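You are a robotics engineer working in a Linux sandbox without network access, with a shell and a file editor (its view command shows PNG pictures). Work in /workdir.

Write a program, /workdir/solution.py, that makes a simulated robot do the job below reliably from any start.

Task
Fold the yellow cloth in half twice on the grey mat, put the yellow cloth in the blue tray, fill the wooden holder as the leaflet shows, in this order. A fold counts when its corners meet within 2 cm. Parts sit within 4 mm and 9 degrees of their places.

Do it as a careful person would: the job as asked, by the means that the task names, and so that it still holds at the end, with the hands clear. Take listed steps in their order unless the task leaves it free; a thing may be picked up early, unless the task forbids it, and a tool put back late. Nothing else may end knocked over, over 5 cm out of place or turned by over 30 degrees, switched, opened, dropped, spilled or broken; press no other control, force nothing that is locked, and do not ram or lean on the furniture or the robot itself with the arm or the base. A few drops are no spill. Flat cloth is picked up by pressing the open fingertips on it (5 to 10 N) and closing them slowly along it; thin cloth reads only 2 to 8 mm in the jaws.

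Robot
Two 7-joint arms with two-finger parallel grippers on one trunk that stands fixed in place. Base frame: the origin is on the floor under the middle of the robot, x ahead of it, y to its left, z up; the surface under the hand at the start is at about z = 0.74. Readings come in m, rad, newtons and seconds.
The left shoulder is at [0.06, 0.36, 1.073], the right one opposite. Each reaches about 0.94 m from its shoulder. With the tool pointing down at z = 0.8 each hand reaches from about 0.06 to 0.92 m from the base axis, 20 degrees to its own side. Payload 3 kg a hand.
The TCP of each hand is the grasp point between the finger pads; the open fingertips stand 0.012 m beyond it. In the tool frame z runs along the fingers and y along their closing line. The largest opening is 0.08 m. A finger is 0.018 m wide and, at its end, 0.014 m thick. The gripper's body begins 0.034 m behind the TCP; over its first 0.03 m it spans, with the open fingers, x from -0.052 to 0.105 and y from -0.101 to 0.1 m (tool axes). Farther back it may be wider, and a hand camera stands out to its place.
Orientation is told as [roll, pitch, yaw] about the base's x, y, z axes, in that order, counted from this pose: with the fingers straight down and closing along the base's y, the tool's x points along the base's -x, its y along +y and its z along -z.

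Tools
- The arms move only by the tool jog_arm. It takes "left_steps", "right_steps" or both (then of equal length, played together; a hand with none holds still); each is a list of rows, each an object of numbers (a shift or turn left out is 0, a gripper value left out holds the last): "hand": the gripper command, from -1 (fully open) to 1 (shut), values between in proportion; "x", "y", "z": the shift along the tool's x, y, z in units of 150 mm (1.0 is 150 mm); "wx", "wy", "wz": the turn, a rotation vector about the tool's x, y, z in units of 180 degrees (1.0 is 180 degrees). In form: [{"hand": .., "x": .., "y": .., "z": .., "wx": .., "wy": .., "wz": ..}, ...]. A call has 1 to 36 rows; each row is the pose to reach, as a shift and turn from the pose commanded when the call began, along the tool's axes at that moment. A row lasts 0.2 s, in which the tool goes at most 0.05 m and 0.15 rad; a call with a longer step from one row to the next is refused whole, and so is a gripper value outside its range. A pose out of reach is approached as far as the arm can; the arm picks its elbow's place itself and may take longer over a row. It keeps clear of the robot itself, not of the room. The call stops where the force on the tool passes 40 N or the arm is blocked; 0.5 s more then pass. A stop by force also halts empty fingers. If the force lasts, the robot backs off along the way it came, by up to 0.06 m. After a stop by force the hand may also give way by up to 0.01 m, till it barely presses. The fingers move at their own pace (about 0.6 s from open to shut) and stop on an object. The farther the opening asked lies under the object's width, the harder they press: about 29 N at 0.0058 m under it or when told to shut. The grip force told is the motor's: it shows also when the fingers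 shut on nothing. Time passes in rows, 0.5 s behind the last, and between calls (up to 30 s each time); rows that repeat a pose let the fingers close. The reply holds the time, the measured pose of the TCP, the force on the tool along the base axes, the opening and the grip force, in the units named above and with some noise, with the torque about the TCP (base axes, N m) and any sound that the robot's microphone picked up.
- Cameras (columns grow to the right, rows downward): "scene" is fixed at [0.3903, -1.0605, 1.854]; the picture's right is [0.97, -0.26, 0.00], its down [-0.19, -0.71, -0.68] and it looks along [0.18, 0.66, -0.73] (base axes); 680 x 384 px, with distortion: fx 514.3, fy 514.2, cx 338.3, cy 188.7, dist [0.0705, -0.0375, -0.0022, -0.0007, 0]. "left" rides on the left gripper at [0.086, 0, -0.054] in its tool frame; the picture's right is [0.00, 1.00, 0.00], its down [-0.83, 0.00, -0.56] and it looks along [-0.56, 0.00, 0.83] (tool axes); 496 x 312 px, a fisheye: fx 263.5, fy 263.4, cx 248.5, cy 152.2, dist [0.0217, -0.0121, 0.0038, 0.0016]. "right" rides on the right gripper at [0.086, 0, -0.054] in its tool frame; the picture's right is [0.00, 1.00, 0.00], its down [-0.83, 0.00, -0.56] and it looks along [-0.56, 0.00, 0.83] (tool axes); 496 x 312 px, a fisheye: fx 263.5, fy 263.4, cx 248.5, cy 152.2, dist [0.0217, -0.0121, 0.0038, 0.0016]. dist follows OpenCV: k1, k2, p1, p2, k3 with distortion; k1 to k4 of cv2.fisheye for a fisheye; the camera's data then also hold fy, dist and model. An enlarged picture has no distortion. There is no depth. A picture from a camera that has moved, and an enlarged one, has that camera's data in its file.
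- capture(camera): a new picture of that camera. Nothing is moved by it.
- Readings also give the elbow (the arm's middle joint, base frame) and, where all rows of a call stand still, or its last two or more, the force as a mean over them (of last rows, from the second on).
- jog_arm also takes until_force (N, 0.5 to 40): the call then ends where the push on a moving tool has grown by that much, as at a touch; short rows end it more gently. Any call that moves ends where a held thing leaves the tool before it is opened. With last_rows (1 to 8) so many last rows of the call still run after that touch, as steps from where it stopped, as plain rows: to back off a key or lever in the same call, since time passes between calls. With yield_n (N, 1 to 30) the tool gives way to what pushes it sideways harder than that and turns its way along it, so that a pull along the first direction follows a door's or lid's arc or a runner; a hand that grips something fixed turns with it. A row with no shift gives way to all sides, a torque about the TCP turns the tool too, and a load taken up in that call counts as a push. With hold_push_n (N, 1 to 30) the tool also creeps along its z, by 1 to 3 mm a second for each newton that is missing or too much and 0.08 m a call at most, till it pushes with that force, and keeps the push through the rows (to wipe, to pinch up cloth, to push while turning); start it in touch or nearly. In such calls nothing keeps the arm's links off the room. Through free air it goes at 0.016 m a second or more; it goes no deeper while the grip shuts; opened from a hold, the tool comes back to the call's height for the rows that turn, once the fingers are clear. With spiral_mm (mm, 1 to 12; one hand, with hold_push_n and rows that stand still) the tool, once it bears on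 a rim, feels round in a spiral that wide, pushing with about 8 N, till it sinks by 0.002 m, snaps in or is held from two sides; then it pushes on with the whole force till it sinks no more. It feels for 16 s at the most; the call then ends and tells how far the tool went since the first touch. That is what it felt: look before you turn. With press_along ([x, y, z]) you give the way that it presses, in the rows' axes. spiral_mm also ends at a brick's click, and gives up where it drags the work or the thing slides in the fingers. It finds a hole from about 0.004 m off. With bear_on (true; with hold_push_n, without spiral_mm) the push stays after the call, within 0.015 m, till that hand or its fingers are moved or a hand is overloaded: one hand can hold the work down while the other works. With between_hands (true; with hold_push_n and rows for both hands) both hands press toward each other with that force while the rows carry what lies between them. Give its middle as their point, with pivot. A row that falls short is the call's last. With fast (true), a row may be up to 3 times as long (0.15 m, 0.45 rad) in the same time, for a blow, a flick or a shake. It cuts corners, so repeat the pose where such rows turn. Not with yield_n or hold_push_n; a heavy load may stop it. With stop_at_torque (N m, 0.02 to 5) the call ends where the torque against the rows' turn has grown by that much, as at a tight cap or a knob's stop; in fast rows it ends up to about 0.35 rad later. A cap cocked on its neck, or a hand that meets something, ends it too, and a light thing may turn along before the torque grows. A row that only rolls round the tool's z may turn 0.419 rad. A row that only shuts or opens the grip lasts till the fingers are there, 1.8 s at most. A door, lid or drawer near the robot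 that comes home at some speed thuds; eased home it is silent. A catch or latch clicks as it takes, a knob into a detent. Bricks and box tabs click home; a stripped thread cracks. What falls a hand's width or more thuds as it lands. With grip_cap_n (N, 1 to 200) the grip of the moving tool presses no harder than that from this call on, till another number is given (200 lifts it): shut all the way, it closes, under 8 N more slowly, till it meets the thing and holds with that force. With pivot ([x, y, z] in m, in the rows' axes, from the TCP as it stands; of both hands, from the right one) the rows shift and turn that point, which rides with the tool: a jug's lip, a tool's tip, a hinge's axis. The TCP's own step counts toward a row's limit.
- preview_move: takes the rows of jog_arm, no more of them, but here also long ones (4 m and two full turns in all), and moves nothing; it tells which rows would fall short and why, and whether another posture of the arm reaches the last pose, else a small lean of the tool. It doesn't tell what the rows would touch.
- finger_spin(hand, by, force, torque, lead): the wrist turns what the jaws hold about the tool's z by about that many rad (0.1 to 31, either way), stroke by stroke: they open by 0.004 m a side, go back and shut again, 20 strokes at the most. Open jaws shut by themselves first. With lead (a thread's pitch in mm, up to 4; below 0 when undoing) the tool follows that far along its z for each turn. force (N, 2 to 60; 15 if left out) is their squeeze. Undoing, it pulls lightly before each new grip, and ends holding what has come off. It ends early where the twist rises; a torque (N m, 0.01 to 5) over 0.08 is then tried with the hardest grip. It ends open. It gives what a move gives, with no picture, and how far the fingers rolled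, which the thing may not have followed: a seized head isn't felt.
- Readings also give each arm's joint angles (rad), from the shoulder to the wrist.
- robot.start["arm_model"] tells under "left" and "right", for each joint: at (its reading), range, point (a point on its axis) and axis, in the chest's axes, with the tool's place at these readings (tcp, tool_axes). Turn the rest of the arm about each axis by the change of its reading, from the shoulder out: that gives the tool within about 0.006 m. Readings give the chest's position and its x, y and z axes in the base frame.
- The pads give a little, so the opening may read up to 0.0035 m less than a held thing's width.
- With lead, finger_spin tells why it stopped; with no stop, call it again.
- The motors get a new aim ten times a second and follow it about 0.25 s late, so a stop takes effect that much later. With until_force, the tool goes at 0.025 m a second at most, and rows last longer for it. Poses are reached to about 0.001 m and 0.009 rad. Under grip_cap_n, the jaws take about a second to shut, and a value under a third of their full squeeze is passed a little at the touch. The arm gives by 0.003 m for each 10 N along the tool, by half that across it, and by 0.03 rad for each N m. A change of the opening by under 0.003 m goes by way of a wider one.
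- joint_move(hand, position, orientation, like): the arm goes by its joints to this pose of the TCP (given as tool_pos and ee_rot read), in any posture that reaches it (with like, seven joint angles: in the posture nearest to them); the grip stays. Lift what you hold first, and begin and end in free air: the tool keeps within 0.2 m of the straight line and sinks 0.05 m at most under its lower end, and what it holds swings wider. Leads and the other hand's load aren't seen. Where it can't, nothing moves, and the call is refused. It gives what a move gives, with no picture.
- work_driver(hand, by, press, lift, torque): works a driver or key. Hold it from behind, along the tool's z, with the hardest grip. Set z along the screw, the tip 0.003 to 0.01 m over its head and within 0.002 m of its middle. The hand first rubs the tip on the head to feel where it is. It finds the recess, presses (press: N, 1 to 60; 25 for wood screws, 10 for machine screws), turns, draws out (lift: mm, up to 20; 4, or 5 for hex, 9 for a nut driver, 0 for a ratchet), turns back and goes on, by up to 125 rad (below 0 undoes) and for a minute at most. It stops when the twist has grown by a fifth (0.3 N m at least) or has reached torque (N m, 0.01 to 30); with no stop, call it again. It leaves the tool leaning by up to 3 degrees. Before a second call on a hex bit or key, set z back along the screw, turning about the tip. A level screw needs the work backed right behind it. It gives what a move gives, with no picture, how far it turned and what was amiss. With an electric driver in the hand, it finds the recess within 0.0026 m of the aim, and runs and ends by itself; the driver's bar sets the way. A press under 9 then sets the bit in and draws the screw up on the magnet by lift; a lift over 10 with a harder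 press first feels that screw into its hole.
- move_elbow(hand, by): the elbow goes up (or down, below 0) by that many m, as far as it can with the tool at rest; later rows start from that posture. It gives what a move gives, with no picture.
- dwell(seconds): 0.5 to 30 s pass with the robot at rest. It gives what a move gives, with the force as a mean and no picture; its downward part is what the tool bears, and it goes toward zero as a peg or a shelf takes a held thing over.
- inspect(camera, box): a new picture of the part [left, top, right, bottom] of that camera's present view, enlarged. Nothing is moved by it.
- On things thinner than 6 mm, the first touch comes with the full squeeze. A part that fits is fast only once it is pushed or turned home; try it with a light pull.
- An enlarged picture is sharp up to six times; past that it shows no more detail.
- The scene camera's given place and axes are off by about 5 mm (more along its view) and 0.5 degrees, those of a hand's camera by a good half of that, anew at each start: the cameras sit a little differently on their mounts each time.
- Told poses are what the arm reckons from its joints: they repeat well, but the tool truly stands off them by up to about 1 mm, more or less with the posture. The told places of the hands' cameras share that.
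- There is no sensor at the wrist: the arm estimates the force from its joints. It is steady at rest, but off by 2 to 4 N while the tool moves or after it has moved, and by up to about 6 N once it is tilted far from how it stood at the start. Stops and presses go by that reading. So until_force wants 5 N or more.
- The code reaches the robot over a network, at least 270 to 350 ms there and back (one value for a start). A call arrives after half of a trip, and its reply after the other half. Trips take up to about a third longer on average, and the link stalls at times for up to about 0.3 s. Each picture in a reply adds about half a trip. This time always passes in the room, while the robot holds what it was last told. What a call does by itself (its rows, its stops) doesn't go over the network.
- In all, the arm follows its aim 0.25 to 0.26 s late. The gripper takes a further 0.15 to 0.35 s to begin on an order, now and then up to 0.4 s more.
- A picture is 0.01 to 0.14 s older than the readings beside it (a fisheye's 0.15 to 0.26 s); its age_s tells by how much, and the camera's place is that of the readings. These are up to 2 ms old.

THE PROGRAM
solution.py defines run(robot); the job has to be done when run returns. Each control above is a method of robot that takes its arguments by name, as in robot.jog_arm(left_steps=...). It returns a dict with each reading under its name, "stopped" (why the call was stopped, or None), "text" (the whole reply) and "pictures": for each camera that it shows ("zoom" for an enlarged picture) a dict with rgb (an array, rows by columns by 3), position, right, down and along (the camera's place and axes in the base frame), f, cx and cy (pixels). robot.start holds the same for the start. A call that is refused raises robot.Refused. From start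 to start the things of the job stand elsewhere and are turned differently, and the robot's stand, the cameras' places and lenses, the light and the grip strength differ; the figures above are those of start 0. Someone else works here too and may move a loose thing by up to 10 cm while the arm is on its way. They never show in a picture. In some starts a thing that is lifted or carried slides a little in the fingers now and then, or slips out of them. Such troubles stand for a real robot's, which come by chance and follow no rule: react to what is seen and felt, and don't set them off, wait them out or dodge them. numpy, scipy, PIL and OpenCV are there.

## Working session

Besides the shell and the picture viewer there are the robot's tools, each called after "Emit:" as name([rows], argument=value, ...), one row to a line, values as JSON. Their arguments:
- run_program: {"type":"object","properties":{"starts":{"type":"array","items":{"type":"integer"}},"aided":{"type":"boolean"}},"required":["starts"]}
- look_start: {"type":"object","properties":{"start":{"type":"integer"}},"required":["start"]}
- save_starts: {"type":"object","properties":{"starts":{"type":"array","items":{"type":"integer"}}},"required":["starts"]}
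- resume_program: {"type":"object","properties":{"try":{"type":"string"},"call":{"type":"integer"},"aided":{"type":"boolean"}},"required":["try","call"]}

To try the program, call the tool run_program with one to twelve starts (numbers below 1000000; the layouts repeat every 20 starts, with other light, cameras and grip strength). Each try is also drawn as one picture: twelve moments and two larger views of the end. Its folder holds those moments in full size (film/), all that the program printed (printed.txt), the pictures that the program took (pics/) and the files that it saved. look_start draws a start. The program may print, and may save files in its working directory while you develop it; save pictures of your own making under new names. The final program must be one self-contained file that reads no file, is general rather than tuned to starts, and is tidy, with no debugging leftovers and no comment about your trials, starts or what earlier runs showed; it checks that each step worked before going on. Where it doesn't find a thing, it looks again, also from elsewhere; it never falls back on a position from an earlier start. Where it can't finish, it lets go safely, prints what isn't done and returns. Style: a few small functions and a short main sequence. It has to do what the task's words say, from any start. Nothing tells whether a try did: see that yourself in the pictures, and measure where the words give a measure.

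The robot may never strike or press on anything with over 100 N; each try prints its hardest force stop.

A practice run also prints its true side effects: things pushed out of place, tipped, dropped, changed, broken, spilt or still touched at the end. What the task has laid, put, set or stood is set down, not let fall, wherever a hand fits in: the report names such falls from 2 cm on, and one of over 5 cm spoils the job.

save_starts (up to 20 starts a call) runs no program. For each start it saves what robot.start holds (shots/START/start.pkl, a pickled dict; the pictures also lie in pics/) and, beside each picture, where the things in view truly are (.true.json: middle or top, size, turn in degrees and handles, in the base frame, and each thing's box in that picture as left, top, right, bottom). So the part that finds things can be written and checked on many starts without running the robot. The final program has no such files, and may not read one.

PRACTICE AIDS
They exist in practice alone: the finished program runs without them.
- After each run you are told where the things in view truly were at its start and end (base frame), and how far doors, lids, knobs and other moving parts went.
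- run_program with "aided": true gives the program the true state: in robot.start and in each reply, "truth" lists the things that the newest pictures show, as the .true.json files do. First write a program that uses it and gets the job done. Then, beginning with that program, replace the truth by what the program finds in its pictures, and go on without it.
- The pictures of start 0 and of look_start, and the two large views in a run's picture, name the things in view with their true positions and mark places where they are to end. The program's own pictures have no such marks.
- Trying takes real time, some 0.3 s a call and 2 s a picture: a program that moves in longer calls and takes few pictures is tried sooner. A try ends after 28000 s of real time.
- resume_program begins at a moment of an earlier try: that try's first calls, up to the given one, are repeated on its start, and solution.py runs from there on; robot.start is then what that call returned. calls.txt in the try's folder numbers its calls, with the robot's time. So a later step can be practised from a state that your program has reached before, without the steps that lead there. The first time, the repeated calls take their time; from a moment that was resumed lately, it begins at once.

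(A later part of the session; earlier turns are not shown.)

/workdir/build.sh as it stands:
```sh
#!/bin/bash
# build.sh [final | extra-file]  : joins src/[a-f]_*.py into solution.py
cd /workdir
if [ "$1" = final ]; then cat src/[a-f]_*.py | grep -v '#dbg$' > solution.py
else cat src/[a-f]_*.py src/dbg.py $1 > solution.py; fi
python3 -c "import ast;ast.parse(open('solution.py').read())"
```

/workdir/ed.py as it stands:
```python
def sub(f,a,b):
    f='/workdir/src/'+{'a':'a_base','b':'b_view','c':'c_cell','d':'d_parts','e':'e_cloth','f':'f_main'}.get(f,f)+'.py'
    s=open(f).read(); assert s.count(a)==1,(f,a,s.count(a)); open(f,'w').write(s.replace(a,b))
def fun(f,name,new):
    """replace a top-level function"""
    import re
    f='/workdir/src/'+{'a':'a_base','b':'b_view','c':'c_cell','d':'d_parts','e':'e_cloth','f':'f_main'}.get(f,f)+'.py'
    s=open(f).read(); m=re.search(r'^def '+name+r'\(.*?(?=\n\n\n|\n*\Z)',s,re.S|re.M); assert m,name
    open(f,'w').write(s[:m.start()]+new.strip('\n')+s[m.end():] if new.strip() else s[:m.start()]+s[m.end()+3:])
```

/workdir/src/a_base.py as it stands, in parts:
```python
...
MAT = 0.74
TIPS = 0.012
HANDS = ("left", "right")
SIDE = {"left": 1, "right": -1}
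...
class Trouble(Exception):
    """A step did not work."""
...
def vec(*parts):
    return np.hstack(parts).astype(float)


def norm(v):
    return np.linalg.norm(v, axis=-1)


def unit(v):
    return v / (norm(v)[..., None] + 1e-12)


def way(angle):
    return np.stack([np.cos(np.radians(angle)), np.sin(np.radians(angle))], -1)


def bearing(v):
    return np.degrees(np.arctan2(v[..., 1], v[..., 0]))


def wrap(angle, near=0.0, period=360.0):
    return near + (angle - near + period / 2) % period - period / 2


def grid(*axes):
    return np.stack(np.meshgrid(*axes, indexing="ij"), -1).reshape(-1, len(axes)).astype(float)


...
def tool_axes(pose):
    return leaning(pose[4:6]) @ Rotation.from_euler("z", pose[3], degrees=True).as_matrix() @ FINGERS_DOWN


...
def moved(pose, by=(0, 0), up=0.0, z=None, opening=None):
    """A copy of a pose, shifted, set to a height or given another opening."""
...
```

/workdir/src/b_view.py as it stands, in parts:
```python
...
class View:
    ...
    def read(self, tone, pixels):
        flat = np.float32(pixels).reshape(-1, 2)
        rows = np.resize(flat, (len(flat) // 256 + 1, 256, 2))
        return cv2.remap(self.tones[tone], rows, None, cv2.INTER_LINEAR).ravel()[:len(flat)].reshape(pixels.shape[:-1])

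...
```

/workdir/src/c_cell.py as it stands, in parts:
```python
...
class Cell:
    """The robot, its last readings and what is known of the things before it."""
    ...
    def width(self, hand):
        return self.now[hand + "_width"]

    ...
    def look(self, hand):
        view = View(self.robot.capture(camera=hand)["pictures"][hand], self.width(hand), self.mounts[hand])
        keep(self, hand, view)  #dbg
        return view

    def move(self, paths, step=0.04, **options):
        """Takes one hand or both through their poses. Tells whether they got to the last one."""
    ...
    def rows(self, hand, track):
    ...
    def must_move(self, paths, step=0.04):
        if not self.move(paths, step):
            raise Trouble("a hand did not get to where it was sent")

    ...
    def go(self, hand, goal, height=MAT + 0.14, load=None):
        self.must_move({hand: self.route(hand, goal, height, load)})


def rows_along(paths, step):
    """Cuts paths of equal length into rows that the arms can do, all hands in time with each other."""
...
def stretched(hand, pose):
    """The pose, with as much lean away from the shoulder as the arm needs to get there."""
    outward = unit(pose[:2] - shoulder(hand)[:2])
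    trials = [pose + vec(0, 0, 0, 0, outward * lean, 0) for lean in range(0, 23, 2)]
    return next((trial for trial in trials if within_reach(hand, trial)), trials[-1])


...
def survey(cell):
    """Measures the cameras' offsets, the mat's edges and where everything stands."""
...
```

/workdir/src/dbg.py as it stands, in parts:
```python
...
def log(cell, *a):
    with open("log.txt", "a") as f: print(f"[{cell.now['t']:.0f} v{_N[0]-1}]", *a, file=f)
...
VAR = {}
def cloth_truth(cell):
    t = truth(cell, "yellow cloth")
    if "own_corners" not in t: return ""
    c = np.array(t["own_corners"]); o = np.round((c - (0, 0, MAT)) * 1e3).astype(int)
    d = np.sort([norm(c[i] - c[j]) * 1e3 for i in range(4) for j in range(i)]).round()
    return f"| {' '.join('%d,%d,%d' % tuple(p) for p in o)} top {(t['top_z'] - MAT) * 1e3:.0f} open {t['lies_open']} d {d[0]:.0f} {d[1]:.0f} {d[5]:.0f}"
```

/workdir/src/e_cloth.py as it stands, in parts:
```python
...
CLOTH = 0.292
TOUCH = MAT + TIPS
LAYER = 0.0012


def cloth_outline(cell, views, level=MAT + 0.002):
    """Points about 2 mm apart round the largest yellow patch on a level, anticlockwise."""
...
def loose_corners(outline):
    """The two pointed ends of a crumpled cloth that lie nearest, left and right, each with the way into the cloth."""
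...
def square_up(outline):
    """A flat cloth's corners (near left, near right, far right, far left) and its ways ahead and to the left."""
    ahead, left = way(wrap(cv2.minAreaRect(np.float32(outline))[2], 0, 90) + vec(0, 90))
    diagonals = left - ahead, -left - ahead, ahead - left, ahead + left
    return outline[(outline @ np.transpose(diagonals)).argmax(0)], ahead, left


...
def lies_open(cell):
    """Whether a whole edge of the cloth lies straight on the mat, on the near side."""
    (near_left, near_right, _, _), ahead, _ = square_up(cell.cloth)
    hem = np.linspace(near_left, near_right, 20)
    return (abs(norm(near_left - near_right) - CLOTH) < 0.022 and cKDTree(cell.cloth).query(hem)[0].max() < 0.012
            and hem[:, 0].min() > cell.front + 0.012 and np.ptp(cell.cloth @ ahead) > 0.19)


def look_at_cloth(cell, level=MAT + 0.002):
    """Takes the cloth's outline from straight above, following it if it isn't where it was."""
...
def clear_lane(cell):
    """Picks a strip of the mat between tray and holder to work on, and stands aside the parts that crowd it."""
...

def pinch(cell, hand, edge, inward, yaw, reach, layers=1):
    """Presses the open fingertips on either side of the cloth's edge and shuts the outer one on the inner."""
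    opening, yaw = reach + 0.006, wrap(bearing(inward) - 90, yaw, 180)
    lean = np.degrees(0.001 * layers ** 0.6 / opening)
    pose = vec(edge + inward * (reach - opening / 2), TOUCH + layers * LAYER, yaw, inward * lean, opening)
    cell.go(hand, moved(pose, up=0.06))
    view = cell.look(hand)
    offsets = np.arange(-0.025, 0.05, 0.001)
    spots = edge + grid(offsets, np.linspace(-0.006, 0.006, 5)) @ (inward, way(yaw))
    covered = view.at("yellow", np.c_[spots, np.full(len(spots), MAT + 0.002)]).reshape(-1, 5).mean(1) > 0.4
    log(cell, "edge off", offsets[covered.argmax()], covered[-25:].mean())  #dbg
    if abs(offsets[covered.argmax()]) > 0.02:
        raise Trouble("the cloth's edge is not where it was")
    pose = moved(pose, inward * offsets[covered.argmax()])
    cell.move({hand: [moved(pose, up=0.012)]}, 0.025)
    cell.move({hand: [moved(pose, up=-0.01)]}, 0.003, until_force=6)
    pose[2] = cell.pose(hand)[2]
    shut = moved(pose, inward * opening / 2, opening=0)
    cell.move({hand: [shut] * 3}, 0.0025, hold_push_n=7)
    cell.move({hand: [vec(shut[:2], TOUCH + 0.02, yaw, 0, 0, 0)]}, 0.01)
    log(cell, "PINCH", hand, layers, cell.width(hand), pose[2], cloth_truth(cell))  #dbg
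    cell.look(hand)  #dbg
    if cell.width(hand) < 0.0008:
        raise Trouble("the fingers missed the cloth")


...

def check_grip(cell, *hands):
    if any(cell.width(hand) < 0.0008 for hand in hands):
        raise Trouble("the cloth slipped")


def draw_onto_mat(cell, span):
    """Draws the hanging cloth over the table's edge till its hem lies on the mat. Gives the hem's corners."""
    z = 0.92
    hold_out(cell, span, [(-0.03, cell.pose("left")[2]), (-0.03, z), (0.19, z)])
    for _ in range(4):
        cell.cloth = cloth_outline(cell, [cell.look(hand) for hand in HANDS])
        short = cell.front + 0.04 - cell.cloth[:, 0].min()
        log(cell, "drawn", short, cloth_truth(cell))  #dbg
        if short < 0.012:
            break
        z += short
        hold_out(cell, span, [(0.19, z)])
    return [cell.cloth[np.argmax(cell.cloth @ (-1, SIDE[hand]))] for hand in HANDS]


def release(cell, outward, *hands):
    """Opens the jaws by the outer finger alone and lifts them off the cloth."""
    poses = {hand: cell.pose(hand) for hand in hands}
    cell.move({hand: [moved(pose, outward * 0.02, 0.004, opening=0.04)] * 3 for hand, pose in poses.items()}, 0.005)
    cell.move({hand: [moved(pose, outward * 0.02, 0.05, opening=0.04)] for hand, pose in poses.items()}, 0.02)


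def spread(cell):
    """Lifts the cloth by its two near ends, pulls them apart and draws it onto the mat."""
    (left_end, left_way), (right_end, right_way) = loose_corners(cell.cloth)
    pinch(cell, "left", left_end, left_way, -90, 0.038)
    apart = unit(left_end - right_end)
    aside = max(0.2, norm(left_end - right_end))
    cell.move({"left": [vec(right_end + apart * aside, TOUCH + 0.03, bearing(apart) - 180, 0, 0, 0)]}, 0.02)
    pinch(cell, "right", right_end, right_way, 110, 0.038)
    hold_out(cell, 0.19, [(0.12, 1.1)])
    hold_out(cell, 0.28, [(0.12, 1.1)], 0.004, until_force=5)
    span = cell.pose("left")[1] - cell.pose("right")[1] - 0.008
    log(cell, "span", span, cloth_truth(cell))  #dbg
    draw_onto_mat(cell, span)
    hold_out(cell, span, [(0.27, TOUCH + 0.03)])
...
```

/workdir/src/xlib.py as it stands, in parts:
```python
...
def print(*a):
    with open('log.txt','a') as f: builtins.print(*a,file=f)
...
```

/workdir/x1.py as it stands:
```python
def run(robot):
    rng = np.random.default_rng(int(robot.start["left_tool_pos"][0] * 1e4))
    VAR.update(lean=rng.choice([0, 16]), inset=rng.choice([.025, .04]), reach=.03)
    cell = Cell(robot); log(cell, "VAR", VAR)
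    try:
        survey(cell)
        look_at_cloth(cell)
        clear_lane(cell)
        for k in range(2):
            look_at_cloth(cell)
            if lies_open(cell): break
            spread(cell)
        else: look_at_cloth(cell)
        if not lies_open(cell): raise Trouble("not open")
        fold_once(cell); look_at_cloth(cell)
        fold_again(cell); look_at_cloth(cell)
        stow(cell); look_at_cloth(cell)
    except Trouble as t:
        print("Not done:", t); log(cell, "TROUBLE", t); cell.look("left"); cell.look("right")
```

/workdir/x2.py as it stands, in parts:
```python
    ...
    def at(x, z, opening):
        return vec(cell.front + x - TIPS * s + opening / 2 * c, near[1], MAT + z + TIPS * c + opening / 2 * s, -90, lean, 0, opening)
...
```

View /workdir/v/a.png

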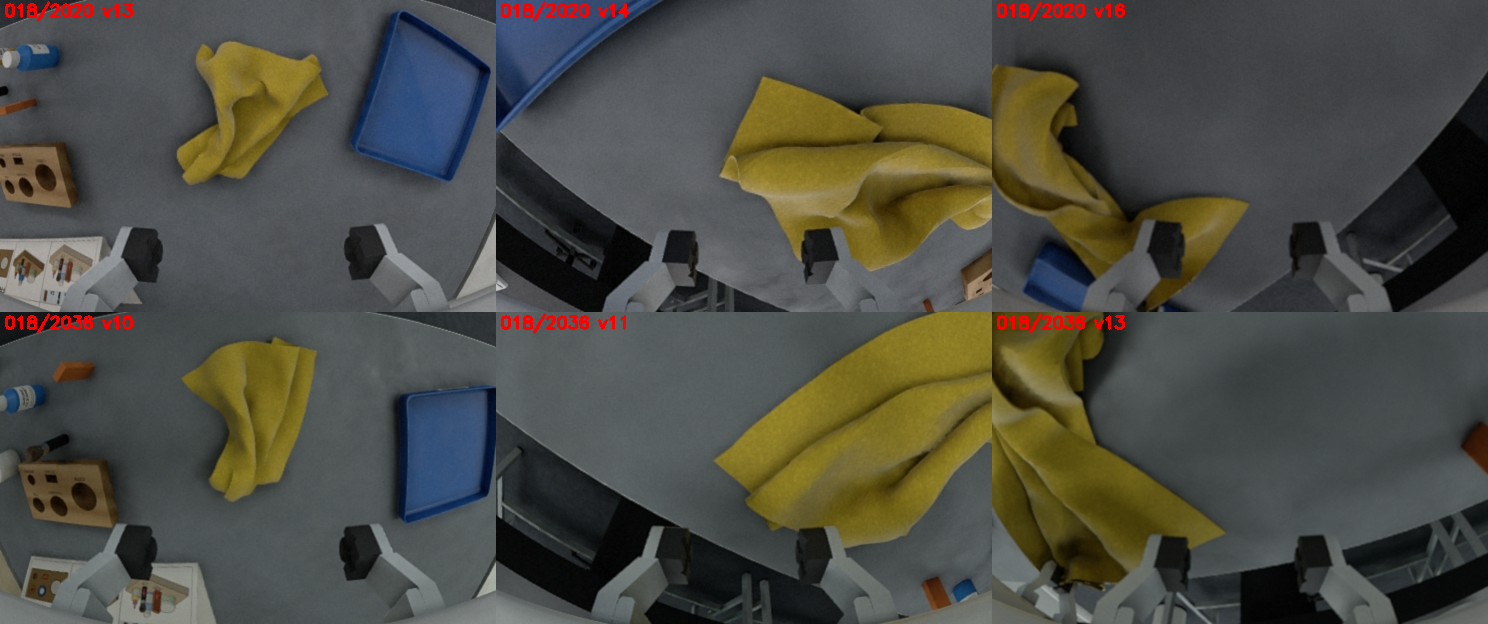

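```bash
cd /workdir && cp src/e_cloth.py old_e_cloth_pinch.py && python3 - <<'E'
s=open('src/e_cloth.py').read()
head=s[:s.index('def pinch(')]
head=head.replace('LAYER = 0.0012\n','OVERHANG = 0.027\nBITE = 0.02\n')
head=head.replace('''    """Whether a whole edge of the cloth lies straight on the mat, on the near side."""''','''    """Whether a whole edge of the cloth lies straight on the near side."""''').replace("and hem[:, 0].min() > cell.front + 0.012 and np.ptp","and np.ptp")
new='''def check_grip(cell, *hands):
    if any(cell.width(hand) < 0.0008 for hand in hands):
        raise Trouble("the cloth is not in the fingers")


def pinch(cell, hand, corner, inward):
    """Presses the open fingertips on either side of a corner's tip and shuts the outer one on the inner."""
    yaw, near = wrap(bearing(inward) - 90, -100 * SIDE[hand], 180), np.arange(-0.05, 0.05, 0.001)
    for _ in range(3):
        cell.go(hand, vec(corner + inward * 0.016, TOUCH + 0.07, yaw, 0, 0, 0.08))
        view, spots = cell.look(hand), vec(corner, MAT + 0.002) + grid(near, near, [0])
        spots = spots[view.at("yellow", spots) > 0.4, :2]
        if len(spots) < 100:
            raise Trouble("the cloth is not where it was")
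        aim, corner = corner, spots[np.argmin(spots @ inward)]
        log(cell, "corner off", corner - aim)  #dbg
        if norm(corner - aim) < 0.03:
            break
    pose = vec(corner + inward * 0.016, TOUCH, yaw, inward * 1.3, 0.044)
    cell.must_move({hand: [moved(pose, up=0.05)] * 3 + [moved(pose, up=0.014)]}, 0.025)
    cell.move({hand: [moved(pose, up=-0.01)]}, 0.003, until_force=6)
    shut = moved(pose, inward * 0.022, z=cell.pose(hand)[2], opening=0)
    cell.move({hand: [shut] * 3}, 0.0025, hold_push_n=7)
    cell.move({hand: [moved(shut, up=0.02)]}, 0.01)
    log(cell, "PINCH", hand, cell.width(hand), cloth_truth(cell))  #dbg
    check_grip(cell, hand)


def jaws_at(tip, yaw, lean, opening=0.0):
    """The pose that has the lower fingertip at a point."""
    pose = vec(tip, yaw, lean, opening)
    _, closing, along = tool_axes(pose).T
    pose[:3] += closing * np.sign(closing[2]) * opening / 2 - along * TIPS
    return pose


def abreast(hand, lean=0.0):
    """Yaw and lean of a hand that works beside the other: jaws closing along x, the wrist a little outward."""
    return -90 * SIDE[hand], (lean, -5 * SIDE[hand])


def hold_out(cell, span, spots, step=0.025, **options):
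    """Moves both hands' fingertips, a span apart across the lane, through spots (distance from the table's edge, z)."""
    cell.move({hand: [stretched(hand, jaws_at((cell.front + x, cell.lane + SIDE[hand] * span / 2, z), *abreast(hand)))
                      for x, z in spots] for hand in HANDS}, step, **options)
    check_grip(cell, *HANDS)


def draw_onto_mat(cell, span):
    """Draws the hanging cloth over the table's edge till its hem lies on the mat. Gives the hem's corners."""
    z = MAT + 0.165
    hold_out(cell, span, [(-0.025, MAT + 0.33), (-0.025, z), (0.19, z)])
    for _ in range(6):
        cell.cloth = cloth_outline(cell, [cell.look(hand) for hand in HANDS])
        short = cell.front + 0.04 - cell.cloth[:, 0].min()
        log(cell, "drawn", short, cloth_truth(cell))  #dbg
        if short < 0.015:
            break
        z += 0.4 * short
        hold_out(cell, span, [(0.19, z)])
    return np.array([cell.cloth[np.argmax(cell.cloth @ (-1, SIDE[hand]))] for hand in HANDS])


def release(cell, outward, *hands):
    """Opens the jaws, mostly by the outer finger, and lifts them off the cloth."""
    poses = {hand: moved(cell.pose(hand), outward * 0.008, 0.004, opening=0.03) for hand in hands}
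    cell.move({hand: [pose] * 4 + [moved(pose, up=0.04)] for hand, pose in poses.items()}, 0.006)
    log(cell, "released", cloth_truth(cell))  #dbg
    for hand in hands: cell.look(hand)  #dbg


def spread(cell):
    """Lifts the cloth by its two near ends, pulls them apart and draws it onto the mat."""
    (left_end, left_way), (right_end, right_way) = loose_corners(cell.cloth)
    pinch(cell, "left", left_end, left_way)
    apart = unit(left_end - right_end)
    aside = right_end + apart * max(0.18, norm(left_end - right_end) - 0.03)
    cell.move({"left": [jaws_at(vec(aside, MAT + 0.045), bearing(apart) - 180, -25 * apart)]}, 0.02)
    pinch(cell, "right", right_end, right_way)
    hold_out(cell, 0.19, [(0.12, MAT + 0.35)])
    hold_out(cell, 0.28, [(0.12, MAT + 0.35)], 0.004, until_force=5)
    span = cell.pose("left")[1] - cell.pose("right")[1] - 0.01
    log(cell, "span", span, cloth_truth(cell))  #dbg
    draw_onto_mat(cell, span)
    hold_out(cell, span, [(0.275, MAT + 0.03)])
    release(cell, vec(0, 0), *HANDS)
    cell.cloth, cell.folds = grid(cell.front + vec(0.03, 0.3), cell.lane + vec(-0.15, 0.15)), 0


def slide(cell, spot, yaw, by, turn, opening=0.08, press=False):
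    """Slides the cloth toward the robot and turns it, by fingertips that press on it or stand behind its fold."""
    pose = vec(spot, TOUCH + 0.0015, yaw, 0, 0, opening)
    cell.go("left", moved(pose, up=0.02))
    if press:
        cell.move({"left": [moved(pose, up=-0.008)]}, 0.003, until_force=5)
        pose[2] = cell.pose("left")[2] - 0.001
    end = pose + vec(-by, 0, 0, turn, 0, 0, 0)
    cell.move({"left": [pose, end, end]}, 0.006)
    cell.move({"left": [moved(end, (0 if press else 0.012, 0), 0.004), moved(end, (0.012, 0), 0.05)]}, 0.02)
    log(cell, "slid", round(by, 3), round(turn), pose[2], cloth_truth(cell))  #dbg
    cell.cloth = cell.cloth - (by, 0)


def clamp(cell, grips):
    """Takes the cloth where it juts out over the table's edge: one finger rises under it, the other shuts on that."""
    def stages(*steps):
        return {hand: [jaws_at((edge[0] + x, edge[1], MAT + z), yaw, lean, opening) for x, z, opening in steps]
                for hand, (edge, yaw, lean) in grips.items()}

    cell.must_move(stages((0.02, 0.2, 0.08), (-0.014, 0.04, 0.08), (-0.014, -0.024, 0.08)))
    cell.must_move(stages((BITE, -0.024, 0.08), (BITE, -0.002, 0.08)), 0.008)
    for hand in grips: cell.look(hand)  #dbg
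    cell.move(stages(*[(BITE, -0.002, 0)] * 4), 0.004)
    log(cell, "CLAMP", [cell.width(hand) for hand in grips], [(cell.pose(hand)[:3] + tool_axes(cell.pose(hand))[:, 2] * TIPS) for hand in grips], cloth_truth(cell))  #dbg
    check_grip(cell, *grips)


def to_go(cell, edge):
    """How far an edge has yet to be slid till the jaws can take it; 0 if they can."""
    by = edge[0] - (cell.front - OVERHANG)
    return 0 if -0.012 < by < 0.004 else by


def fold_once(cell):
    """Takes the near hem in both hands, draws the cloth onto the mat anew and lays that hem on the other."""
    corners, ahead, left = square_up(cell.cloth)
    ends = corners[:2] + np.outer((-1, 1), left) * 0.022
    if any(to_go(cell, end) for end in ends):
        middle = ends.mean(0)
        return slide(cell, middle + ahead * 0.06, bearing(ahead), middle[0] - cell.front + OVERHANG + 0.003,
                     90 - bearing(ends[0] - ends[1]), press=True)
    clamp(cell, {hand: (end, *abreast(hand, 50)) for hand, end in zip(HANDS, ends)})
    span = norm(ends[0] - ends[1])
    hold_out(cell, span, [(0.03, MAT + 0.12), (0.15, MAT + 0.33)])
    hem = draw_onto_mat(cell, span)
    log(cell, "hem", hem.ravel())  #dbg
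    if abs(norm(hem[0] - hem[1]) - CLOTH) > 0.025:
        raise Trouble("the hem does not lie straight")
    left = unit(hem[0] - hem[1])
    ahead = way(bearing(left) - 90)
    cell.cloth, cell.folds = np.vstack([hem, hem + ahead * CLOTH / 2]), 1
    arc = (0.16, 0.12, 0), (0.12, 0.11, 10), (0.06, 0.07, 30), (0.03, 0.03, VAR["lean1"]), (BITE - 0.002, VAR["h1"], VAR["lean1"])
    cell.must_move({hand: [jaws_at(vec(hem.mean(0) + left * SIDE[hand] * span / 2 + ahead * a, MAT + h), *abreast(hand, lean))
                           for a, h, lean in arc] for hand in HANDS}, 0.015)
    log(cell, "laid", cloth_truth(cell))  #dbg
    for hand in HANDS: cell.look(hand)  #dbg
    check_grip(cell, *HANDS)
    release(cell, -ahead, *HANDS)


def fold_again(cell):
    """Takes both layers at the near left corner and turns them over, like a page, onto the near right corner."""
    corners, ahead, left = square_up(cell.cloth)
    edge = edge_point(cell.cloth, -ahead, corners[0] - left * 0.022)
    if to_go(cell, edge):
        spot = edge_point(cell.cloth, ahead, corners[3] - left * 0.04)
        return slide(cell, spot + ahead * 0.02, bearing(ahead), 0.011 + 0.92 * to_go(cell, edge), 0, 0.02)
    yaw = VAR["h"] + VAR["flip"]
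    clamp(cell, {"left": (edge, yaw, way(VAR["h"]) * 50)})
    left = unit(corners[0] - corners[1])
    start = edge + (BITE, 0)
    radius = (start - corners[:2].mean(0)) @ left
    heading = 2 * bearing(left) - 180 - VAR["h"]
    turn = heading - VAR["h"] - 180
    cell.cloth, cell.folds = cell.cloth[(cell.cloth - start) @ left < -radius], 2
    path = []
    for k in np.linspace(0, 1, 9)[1:]:
        across, up = way(180 * k)
        tip = vec(start + left * radius * (across - 1), MAT + VAR["h2"] * k + VAR["arc"] * radius * up)
        path.append(stretched("left", jaws_at(tip, yaw + turn * k, way(VAR["h"] + (heading - VAR["h"]) * k) * (50 + (VAR["lean2"] - 50) * k ** 4))))
    log(cell, "corners", corners[:2].ravel())  #dbg
    for part in (path[:4], path[4:]):
        cell.move({"left": part}, 0.015)
        log(cell, "turned", cloth_truth(cell)); cell.look("right")  #dbg
    cell.look("left")  #dbg
    check_grip(cell, "left")
    release(cell, -way(heading), "left")


def edge_point(outline, outward, spot):
    """Where an outline ends, going outward from a spot."""
    offsets = outline - spot
    return spot + outward * (offsets[abs(offsets @ way(bearing(outward) + 90)) < 0.008] @ outward).max(initial=-1)


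def stow(cell):
    """Takes all four layers at the near edge and lays the packet in the tray, its fold first."""
    corners, ahead, left = square_up(cell.cloth)
    middle = vec(cv2.minAreaRect(np.float32(cell.cloth))[0])
    edge = edge_point(cell.cloth, -ahead, middle - left * 0.015)
    if to_go(cell, edge) or abs(bearing(ahead)) > 12:
        spot = edge_point(cell.cloth, ahead, middle)
        by = spot[0] - (spot - edge) @ ahead - cell.front + OVERHANG
        return slide(cell, spot + ahead * 0.02, bearing(ahead), 0.013 + by, -bearing(ahead))
    clamp(cell, {"left": (edge, -90, (50, 0))})
    cell.must_move({"left": [jaws_at(vec(edge + (a, 0), MAT + h), -90, (30, 0)) for a, h in ((0.05, 0.09), (0.11, 0.135), (0.11, 0.19))]}, 0.015)
    log(cell, "lifted", cloth_truth(cell))  #dbg
    yaw = wrap(cell.tray.place[3], 0, 90)
    inward = way(yaw)
    arc = (0.06, 0.19, 36), (0.06, 0.14, 36), (0.02, 0.11, 30), (-0.03, 0.06, 25), (-0.052, 0.016, 20)
    cell.must_move({"left": [stretched("left", jaws_at(vec(cell.tray.place[:2] + inward * a, MAT + h), yaw - 90, inward * lean))
                             for a, h, lean in arc]}, 0.015)
    log(cell, "laid", cloth_truth(cell))  #dbg
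    cell.look("left")  #dbg
    check_grip(cell, "left")
    release(cell, -inward, "left")
    cell.cloth = cell.tray.place[None, :2]
'''
open('src/e_cloth.py','w').write(head+new)
open('x1.py','w').write('''
def run(robot):
    rng = np.random.default_rng(int(robot.start["left_tool_pos"][0] * 1e4))
    VAR.update([dict(lean1=20, h1=.008), dict(lean1=40, h1=.012)][rng.integers(2)])
    VAR.update([dict(h=0, flip=90, lean2=25), dict(h=-20, flip=90, lean2=20), dict(h=-20, flip=-90, lean2=20)][rng.integers(3)], h2=.013, arc=.9)
    cell = Cell(robot); log(cell, "VAR", VAR)
    try:
        survey(cell)
        look_at_cloth(cell)
        clear_lane(cell)
        for k in range(12):
            look_at_cloth(cell)
            if cell.folds == 2:
                if norm(cell.cloth.mean(0) - cell.tray.place[:2]) < .06: break
                stow(cell)
            elif cell.folds == 1: fold_again(cell)
            elif lies_open(cell): fold_once(cell)
            else: spread(cell)
    except (Trouble, robot.Refused) as t:
        print("Not done:", t); log(cell, "TROUBLE", t); cell.look("left"); cell.look("right")
''')
open('x3.py','w').write('''
def run(robot):
    cell = Cell(robot)
    def pv(name, paths):
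        tracks = rows_along({h: [cell.pose(h), *p] for h, p in paths.items()}, 0.2)
        tracks = {h: t[::-1][::2][::-1] for h, t in tracks.items()}
        try:
            r = robot.preview_move(**{h + "_steps": cell.rows(h, t) for h, t in tracks.items()})
            log(cell, name, len(next(iter(tracks.values()))), r["text"][:200].replace("\\n", " "))
        except robot.Refused as e: log(cell, name, e)
    for front, lane in ((.377, .09), (.427, .025), (.527, .14), (.527, -.01), (.577, .1)):
        cell.front = front
        goals = {"left": vec(front + .12, lane, 1.02, 0, -15, 0, 0.08), "right": vec(front + 0.08, min(lane - 0.33, -0.2), 1.02, 90, 0, 0, 0.08)}
        cell.move({h: [stretched(h, g)] for h, g in goals.items()})
        steps = (0.02, 0.2, 0.08), (-0.014, 0.04, 0.08), (-0.014, -0.024, 0.08), (BITE, -0.024, 0.08), (BITE, -.002, 0)
        st = lambda y, yaw, lean: [jaws_at((front - .03 + x, y, MAT + z), yaw, lean, o) for x, z, o in steps]
        for lean in (50, 42):
            pv(f"{front} {lane} two {lean}", {h: st(lane + .124 * SIDE[h], *abreast(h, lean)) for h in HANDS})
        pv(f"{front} {lane} stow", {"left": st(lane - .11, -90, (50, 0))})
        for h, flip in ((0, 90), (-20, 90), (-20, -90), (0, -90)):
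            path = st(lane + .12, h + flip, way(h) * 50); left = way(106); start = vec(front - .01, lane + .12); heading = 32 - h
            for k in np.linspace(0, 1, 5)[1:]:
                across, up = way(180 * k)
                path.append(stretched("left", jaws_at(vec(start + left * .12 * (across - 1), MAT + .013 * k + .11 * up), h + flip + (heading - h - 180) * k, way(h + (heading - h) * k) * (50 - 28 * k ** 4))))
            pv(f"{front} {lane} page {h} {flip}", {"left": path})
''')
E
./build.sh x3.py
```

```text
(no output)
```

Emit:
run_program(starts=[2002], aided=true)

```text
start 2002: the program ran to its end; ended at 27 s after 43 calls; force stops 0; side effects: none; picture: runs/020_start2002/film.png
truly, at the start (base frame, m): yellow cloth middle [0.775, 0.117, 0.758], its own corners [[0.789, 0.141, 0.745], [0.832, 0.084, 0.741], [0.676, 0.083, 0.741], [0.699, 0.249, 0.742]], 34% lying open; grey mat top [0.93, 0.095, 0.74], turned -90.0 degrees; cloth tray top [0.784, 0.411, 0.744], turned -67.0 degrees; finger cot jar middle [0.678, -0.414, 0.769], turned 155.0 degrees; cleaner bottle middle [0.667, -0.159, 0.79], turned 149.0 degrees; oil bottle middle [0.81, -0.374, 0.787], turned -108.0 degrees; dusting brush middle [0.653, -0.237, 0.787], turned -105.0 degrees; deburring stone middle [0.745, -0.16, 0.777], turned -38.0 degrees
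truly, at the end (base frame, m): yellow cloth middle [0.775, 0.117, 0.758], its own corners [[0.789, 0.141, 0.745], [0.832, 0.084, 0.741], [0.676, 0.083, 0.741], [0.699, 0.249, 0.742]], 34% lying open; grey mat top [0.93, 0.095, 0.74], turned -90.0 degrees; cloth tray top [0.784, 0.411, 0.744], turned -67.0 degrees; finger cot jar middle [0.678, -0.414, 0.769], turned 155.0 degrees; cleaner bottle middle [0.667, -0.159, 0.79], turned 149.0 degrees; oil bottle middle [0.81, -0.374, 0.787], turned -108.0 degrees; dusting brush middle [0.653, -0.237, 0.787], turned -105.0 degrees; deburring stone middle [0.745, -0.16, 0.777], turned -38.0 degrees; wooden holder middle [0.855, -0.235, 0.754], turned -90.0 degrees; blue tray middle [0.784, 0.411, 0.754], turned -67.0 degrees
```

```bash
cd /workdir && cat runs/020_start2002/log.txt | cut -c1-230
```

```text
[6 v-1] 0.377 0.09 two 50 10 every row is in reach
[6 v-1] 0.377 0.09 two 42 10 every row is in reach
[6 v-1] 0.377 0.09 stow 10 every row is in reach
[6 v-1] 0.377 0.09 page 0 90 23 left hand would fall short: row 18, 19, 20, 21, 22, 23 (row 18: the arm would meet the robot's body; short by 0.008 m and 0.052 rad; another posture of the arm reaches the last pose)
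[6 v-1] 0.377 0.09 page -20 90 20 left hand would fall short: row 7, 8, 9, 10, 11, 12, 13, 14, 15 (row 7: joint 4, 6 at its end (1 is at the shoulder); short by 0.018 m and 0.175 rad; another posture of the arm reaches the last po
[6 v-1] 0.377 0.09 page -20 -90 23 left hand would fall short: row 11, 12, 13, 14, 20, 21, 22, 23 (row 11: the arm would meet the robot's body; short by 0.109 m and 0.0 rad; another posture of the arm reaches the last pose)
[6 v-1] 0.377 0.09 page 0 -90 23 every row is in reach
[10 v-1] 0.427 0.025 two 50 10 every row is in reach
[10 v-1] 0.427 0.025 two 42 10 every row is in reach
[10 v-1] 0.427 0.025 stow 10 every row is in reach
[10 v-1] 0.427 0.025 page 0 90 22 every row is in reach
[10 v-1] 0.427 0.025 page -20 90 19 left hand would fall short: row 8, 9, 10, 11, 12 (row 8: joint 4, 6, 7 at its end (1 is at the shoulder); short by 0.216 m and 0.017 rad; another posture of the arm reaches the last pose)
[10 v-1] 0.427 0.025 page -20 -90 22 left hand would fall short: row 11, 12, 13, 14, 15, 19, 20, 21, 22 (row 11: joint 4, 6 at its end (1 is at the shoulder); short by 0.226 m and 0.0 rad; another posture of the arm reaches the la
[10 v-1] 0.427 0.025 page 0 -90 23 left hand would fall short: row 19, 20, 21 (row 19: joint 5, 6 at its end (1 is at the shoulder); short by 0.029 m and 0.227 rad; another posture of the arm reaches the last pose)
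[15 v-1] 0.527 0.14 two 50 10 left hand would fall short: row 9, 10 (row 9: joint 5 at its end (1 is at the shoulder); short by 0.035 m and 0.0 rad; no clear posture reaches the last pose from here; it does with the tool turned by
[15 v-1] 0.527 0.14 two 42 10 every row is in reach
[15 v-1] 0.527 0.14 stow 10 every row is in reach
[15 v-1] 0.527 0.14 page 0 90 22 left hand would fall short: row 9, 10, 11, 12, 13, 14 (row 9: joint 6, 7 at its end (1 is at the shoulder); short by 0.209 m and 0.0 rad; another posture of the arm reaches the last pose)
[15 v-1] 0.527 0.14 page -20 90 19 left hand would fall short: row 8, 9, 10 (row 8: joint 5 at its end (1 is at the shoulder); short by 0.026 m and 0.0 rad; another posture of the arm reaches the last pose)
[15 v-1] 0.527 0.14 page -20 -90 22 left hand would fall short: row 11, 12, 13, 19, 20, 21, 22 (row 11: joint 5, 7 at its end (1 is at the shoulder); short by 0.024 m and 0.0 rad; another posture of the arm reaches the last pose)
[15 v-1] 0.527 0.14 page 0 -90 22 every row is in reach
[19 v-1] 0.527 -0.01 two 50 10 every row is in reach
[19 v-1] 0.527 -0.01 two 42 10 every row is in reach
[19 v-1] 0.527 -0.01 stow 10 every row is in reach
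[19 v-1] 0.527 -0.01 page 0 90 22 every row is in reach
[19 v-1] 0.527 -0.01 page -20 90 19 every row is in reach
[19 v-1] 0.527 -0.01 page -20 -90 22 left hand would fall short: row 19, 20, 21, 22 (row 19: joint 7 at its end (1 is at the shoulder); short by 0.006 m and 0.96 rad; another posture of the arm reaches the last pose)
[19 v-1] 0.527 -0.01 page 0 -90 23 left hand would fall short: row 18, 19, 20, 21, 22, 23 (row 18: joint 7 at its end (1 is at the shoulder); short by 0.004 m and 0.768 rad; another posture of the arm reaches the last pose)
[24 v-1] 0.577 0.1 two 50 10 every row is in reach
[24 v-1] 0.577 0.1 two 42 10 every row is in reach
[24 v-1] 0.577 0.1 stow 10 every row is in reach
[24 v-1] 0.577 0.1 page 0 90 22 every row is in reach
[24 v-1] 0.577 0.1 page -20 90 19 left hand would fall short: row 8, 9, 10, 11, 12 (row 8: joint 6 at its end (1 is at the shoulder); short by 0.205 m and 0.0 rad; another posture of the arm reaches the last pose)
[24 v-1] 0.577 0.1 page -20 -90 22 left hand would fall short: row 11, 12, 13, 14, 15, 16, 19, 20, 21, 22 (row 11: joint 6 at its end (1 is at the shoulder); short by 0.205 m and 0.0 rad; another posture of the arm reaches the las
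[24 v-1] 0.577 0.1 page 0 -90 22 left hand would fall short: row 19, 20 (row 19: joint 5, 6 at its end (1 is at the shoulder); short by 0.024 m and 0.192 rad; another posture of the arm reaches the last pose)
```

```bash
cd /workdir
python3 - <<'E'
from ed import *
sub('e','''    cell.must_move(stages((0.02, 0.2, 0.08), (-0.014, 0.04, 0.08), (-0.014, -0.024, 0.08)))
    cell.must_move(stages((BITE, -0.024, 0.08), (BITE, -0.002, 0.08)), 0.008)''','''    low = -0.007 - BITE / np.tan(np.radians(min(lean[0] for _, _, lean in grips.values())))
    cell.must_move(stages((0.02, 0.2, 0.08), (-0.014, 0.04, 0.08), (-0.014, -0.01, 0.08)))
    cell.must_move(stages((0.004, low, 0.08), (BITE, low, 0.08), (BITE, -0.002, 0.08)), 0.008)''')
sub('e','abreast(hand, 50)','abreast(hand, 42)')
fun('e','fold_again','''
def fold_again(cell):
    """Takes both layers at the near left corner and turns them over, like a page, onto the near right corner."""
    corners, ahead, left = square_up(cell.cloth)
    edge = edge_point(cell.cloth, -ahead, corners[0] - left * VAR["inset"])
    if to_go(cell, edge):
        spot = edge_point(cell.cloth, ahead, corners[3] - left * 0.04)
        return slide(cell, spot + ahead * 0.02, bearing(ahead), 0.011 + 0.92 * to_go(cell, edge), 0, 0.02)
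    cell.must_move({"left": [vec(cell.front + 0.08, edge[1] + 0.3, 1.02, -90, 0, 0, 0.08)]})
    clamp(cell, {"right": (edge, 90 + VAR["h"], way(VAR["h"]) * 50)})
    left = unit(corners[0] - corners[1])
    start = edge + (BITE, 0)
    radius = (start - corners[:2].mean(0)) @ left
    heading = 2 * bearing(left) - 180 - VAR["h"]
    turn = heading - VAR["h"] - 180
    cell.cloth, cell.folds = cell.cloth[(cell.cloth - start) @ left < -radius], 2
    path = []
    for k in np.linspace(0, 1, 9)[1:]:
        across, up = way(180 * k)
        tip = vec(start + left * radius * (across - 1), MAT + VAR["h2"] * k + VAR["arc"] * radius * up)
        path.append(jaws_at(tip, 90 + VAR["h"] + turn * k, way(VAR["h"] + (heading - VAR["h"]) * k) * (50 + (VAR["lean2"] - 50) * k)))
    log(cell, "corners", corners[:2].ravel())  #dbg
    for part in (path[:4], path[4:]):
        cell.move({"right": part}, 0.015)
        log(cell, "turned", cloth_truth(cell)); cell.look("left")  #dbg
    cell.look("right")  #dbg
    check_grip(cell, "right")
    release(cell, -way(heading), "right")
''')
s=open('x1.py').read()
s=s.replace('[dict(h=0, flip=90, lean2=25), dict(h=-20, flip=90, lean2=20), dict(h=-20, flip=-90, lean2=20)][rng.integers(3)]','[dict(h=0, lean2=25), dict(h=-20, lean2=20)][rng.integers(2)], inset=.022')
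open('x1.py','w').write(s)
E
./build.sh x1.py
```

```text
(no output)
```

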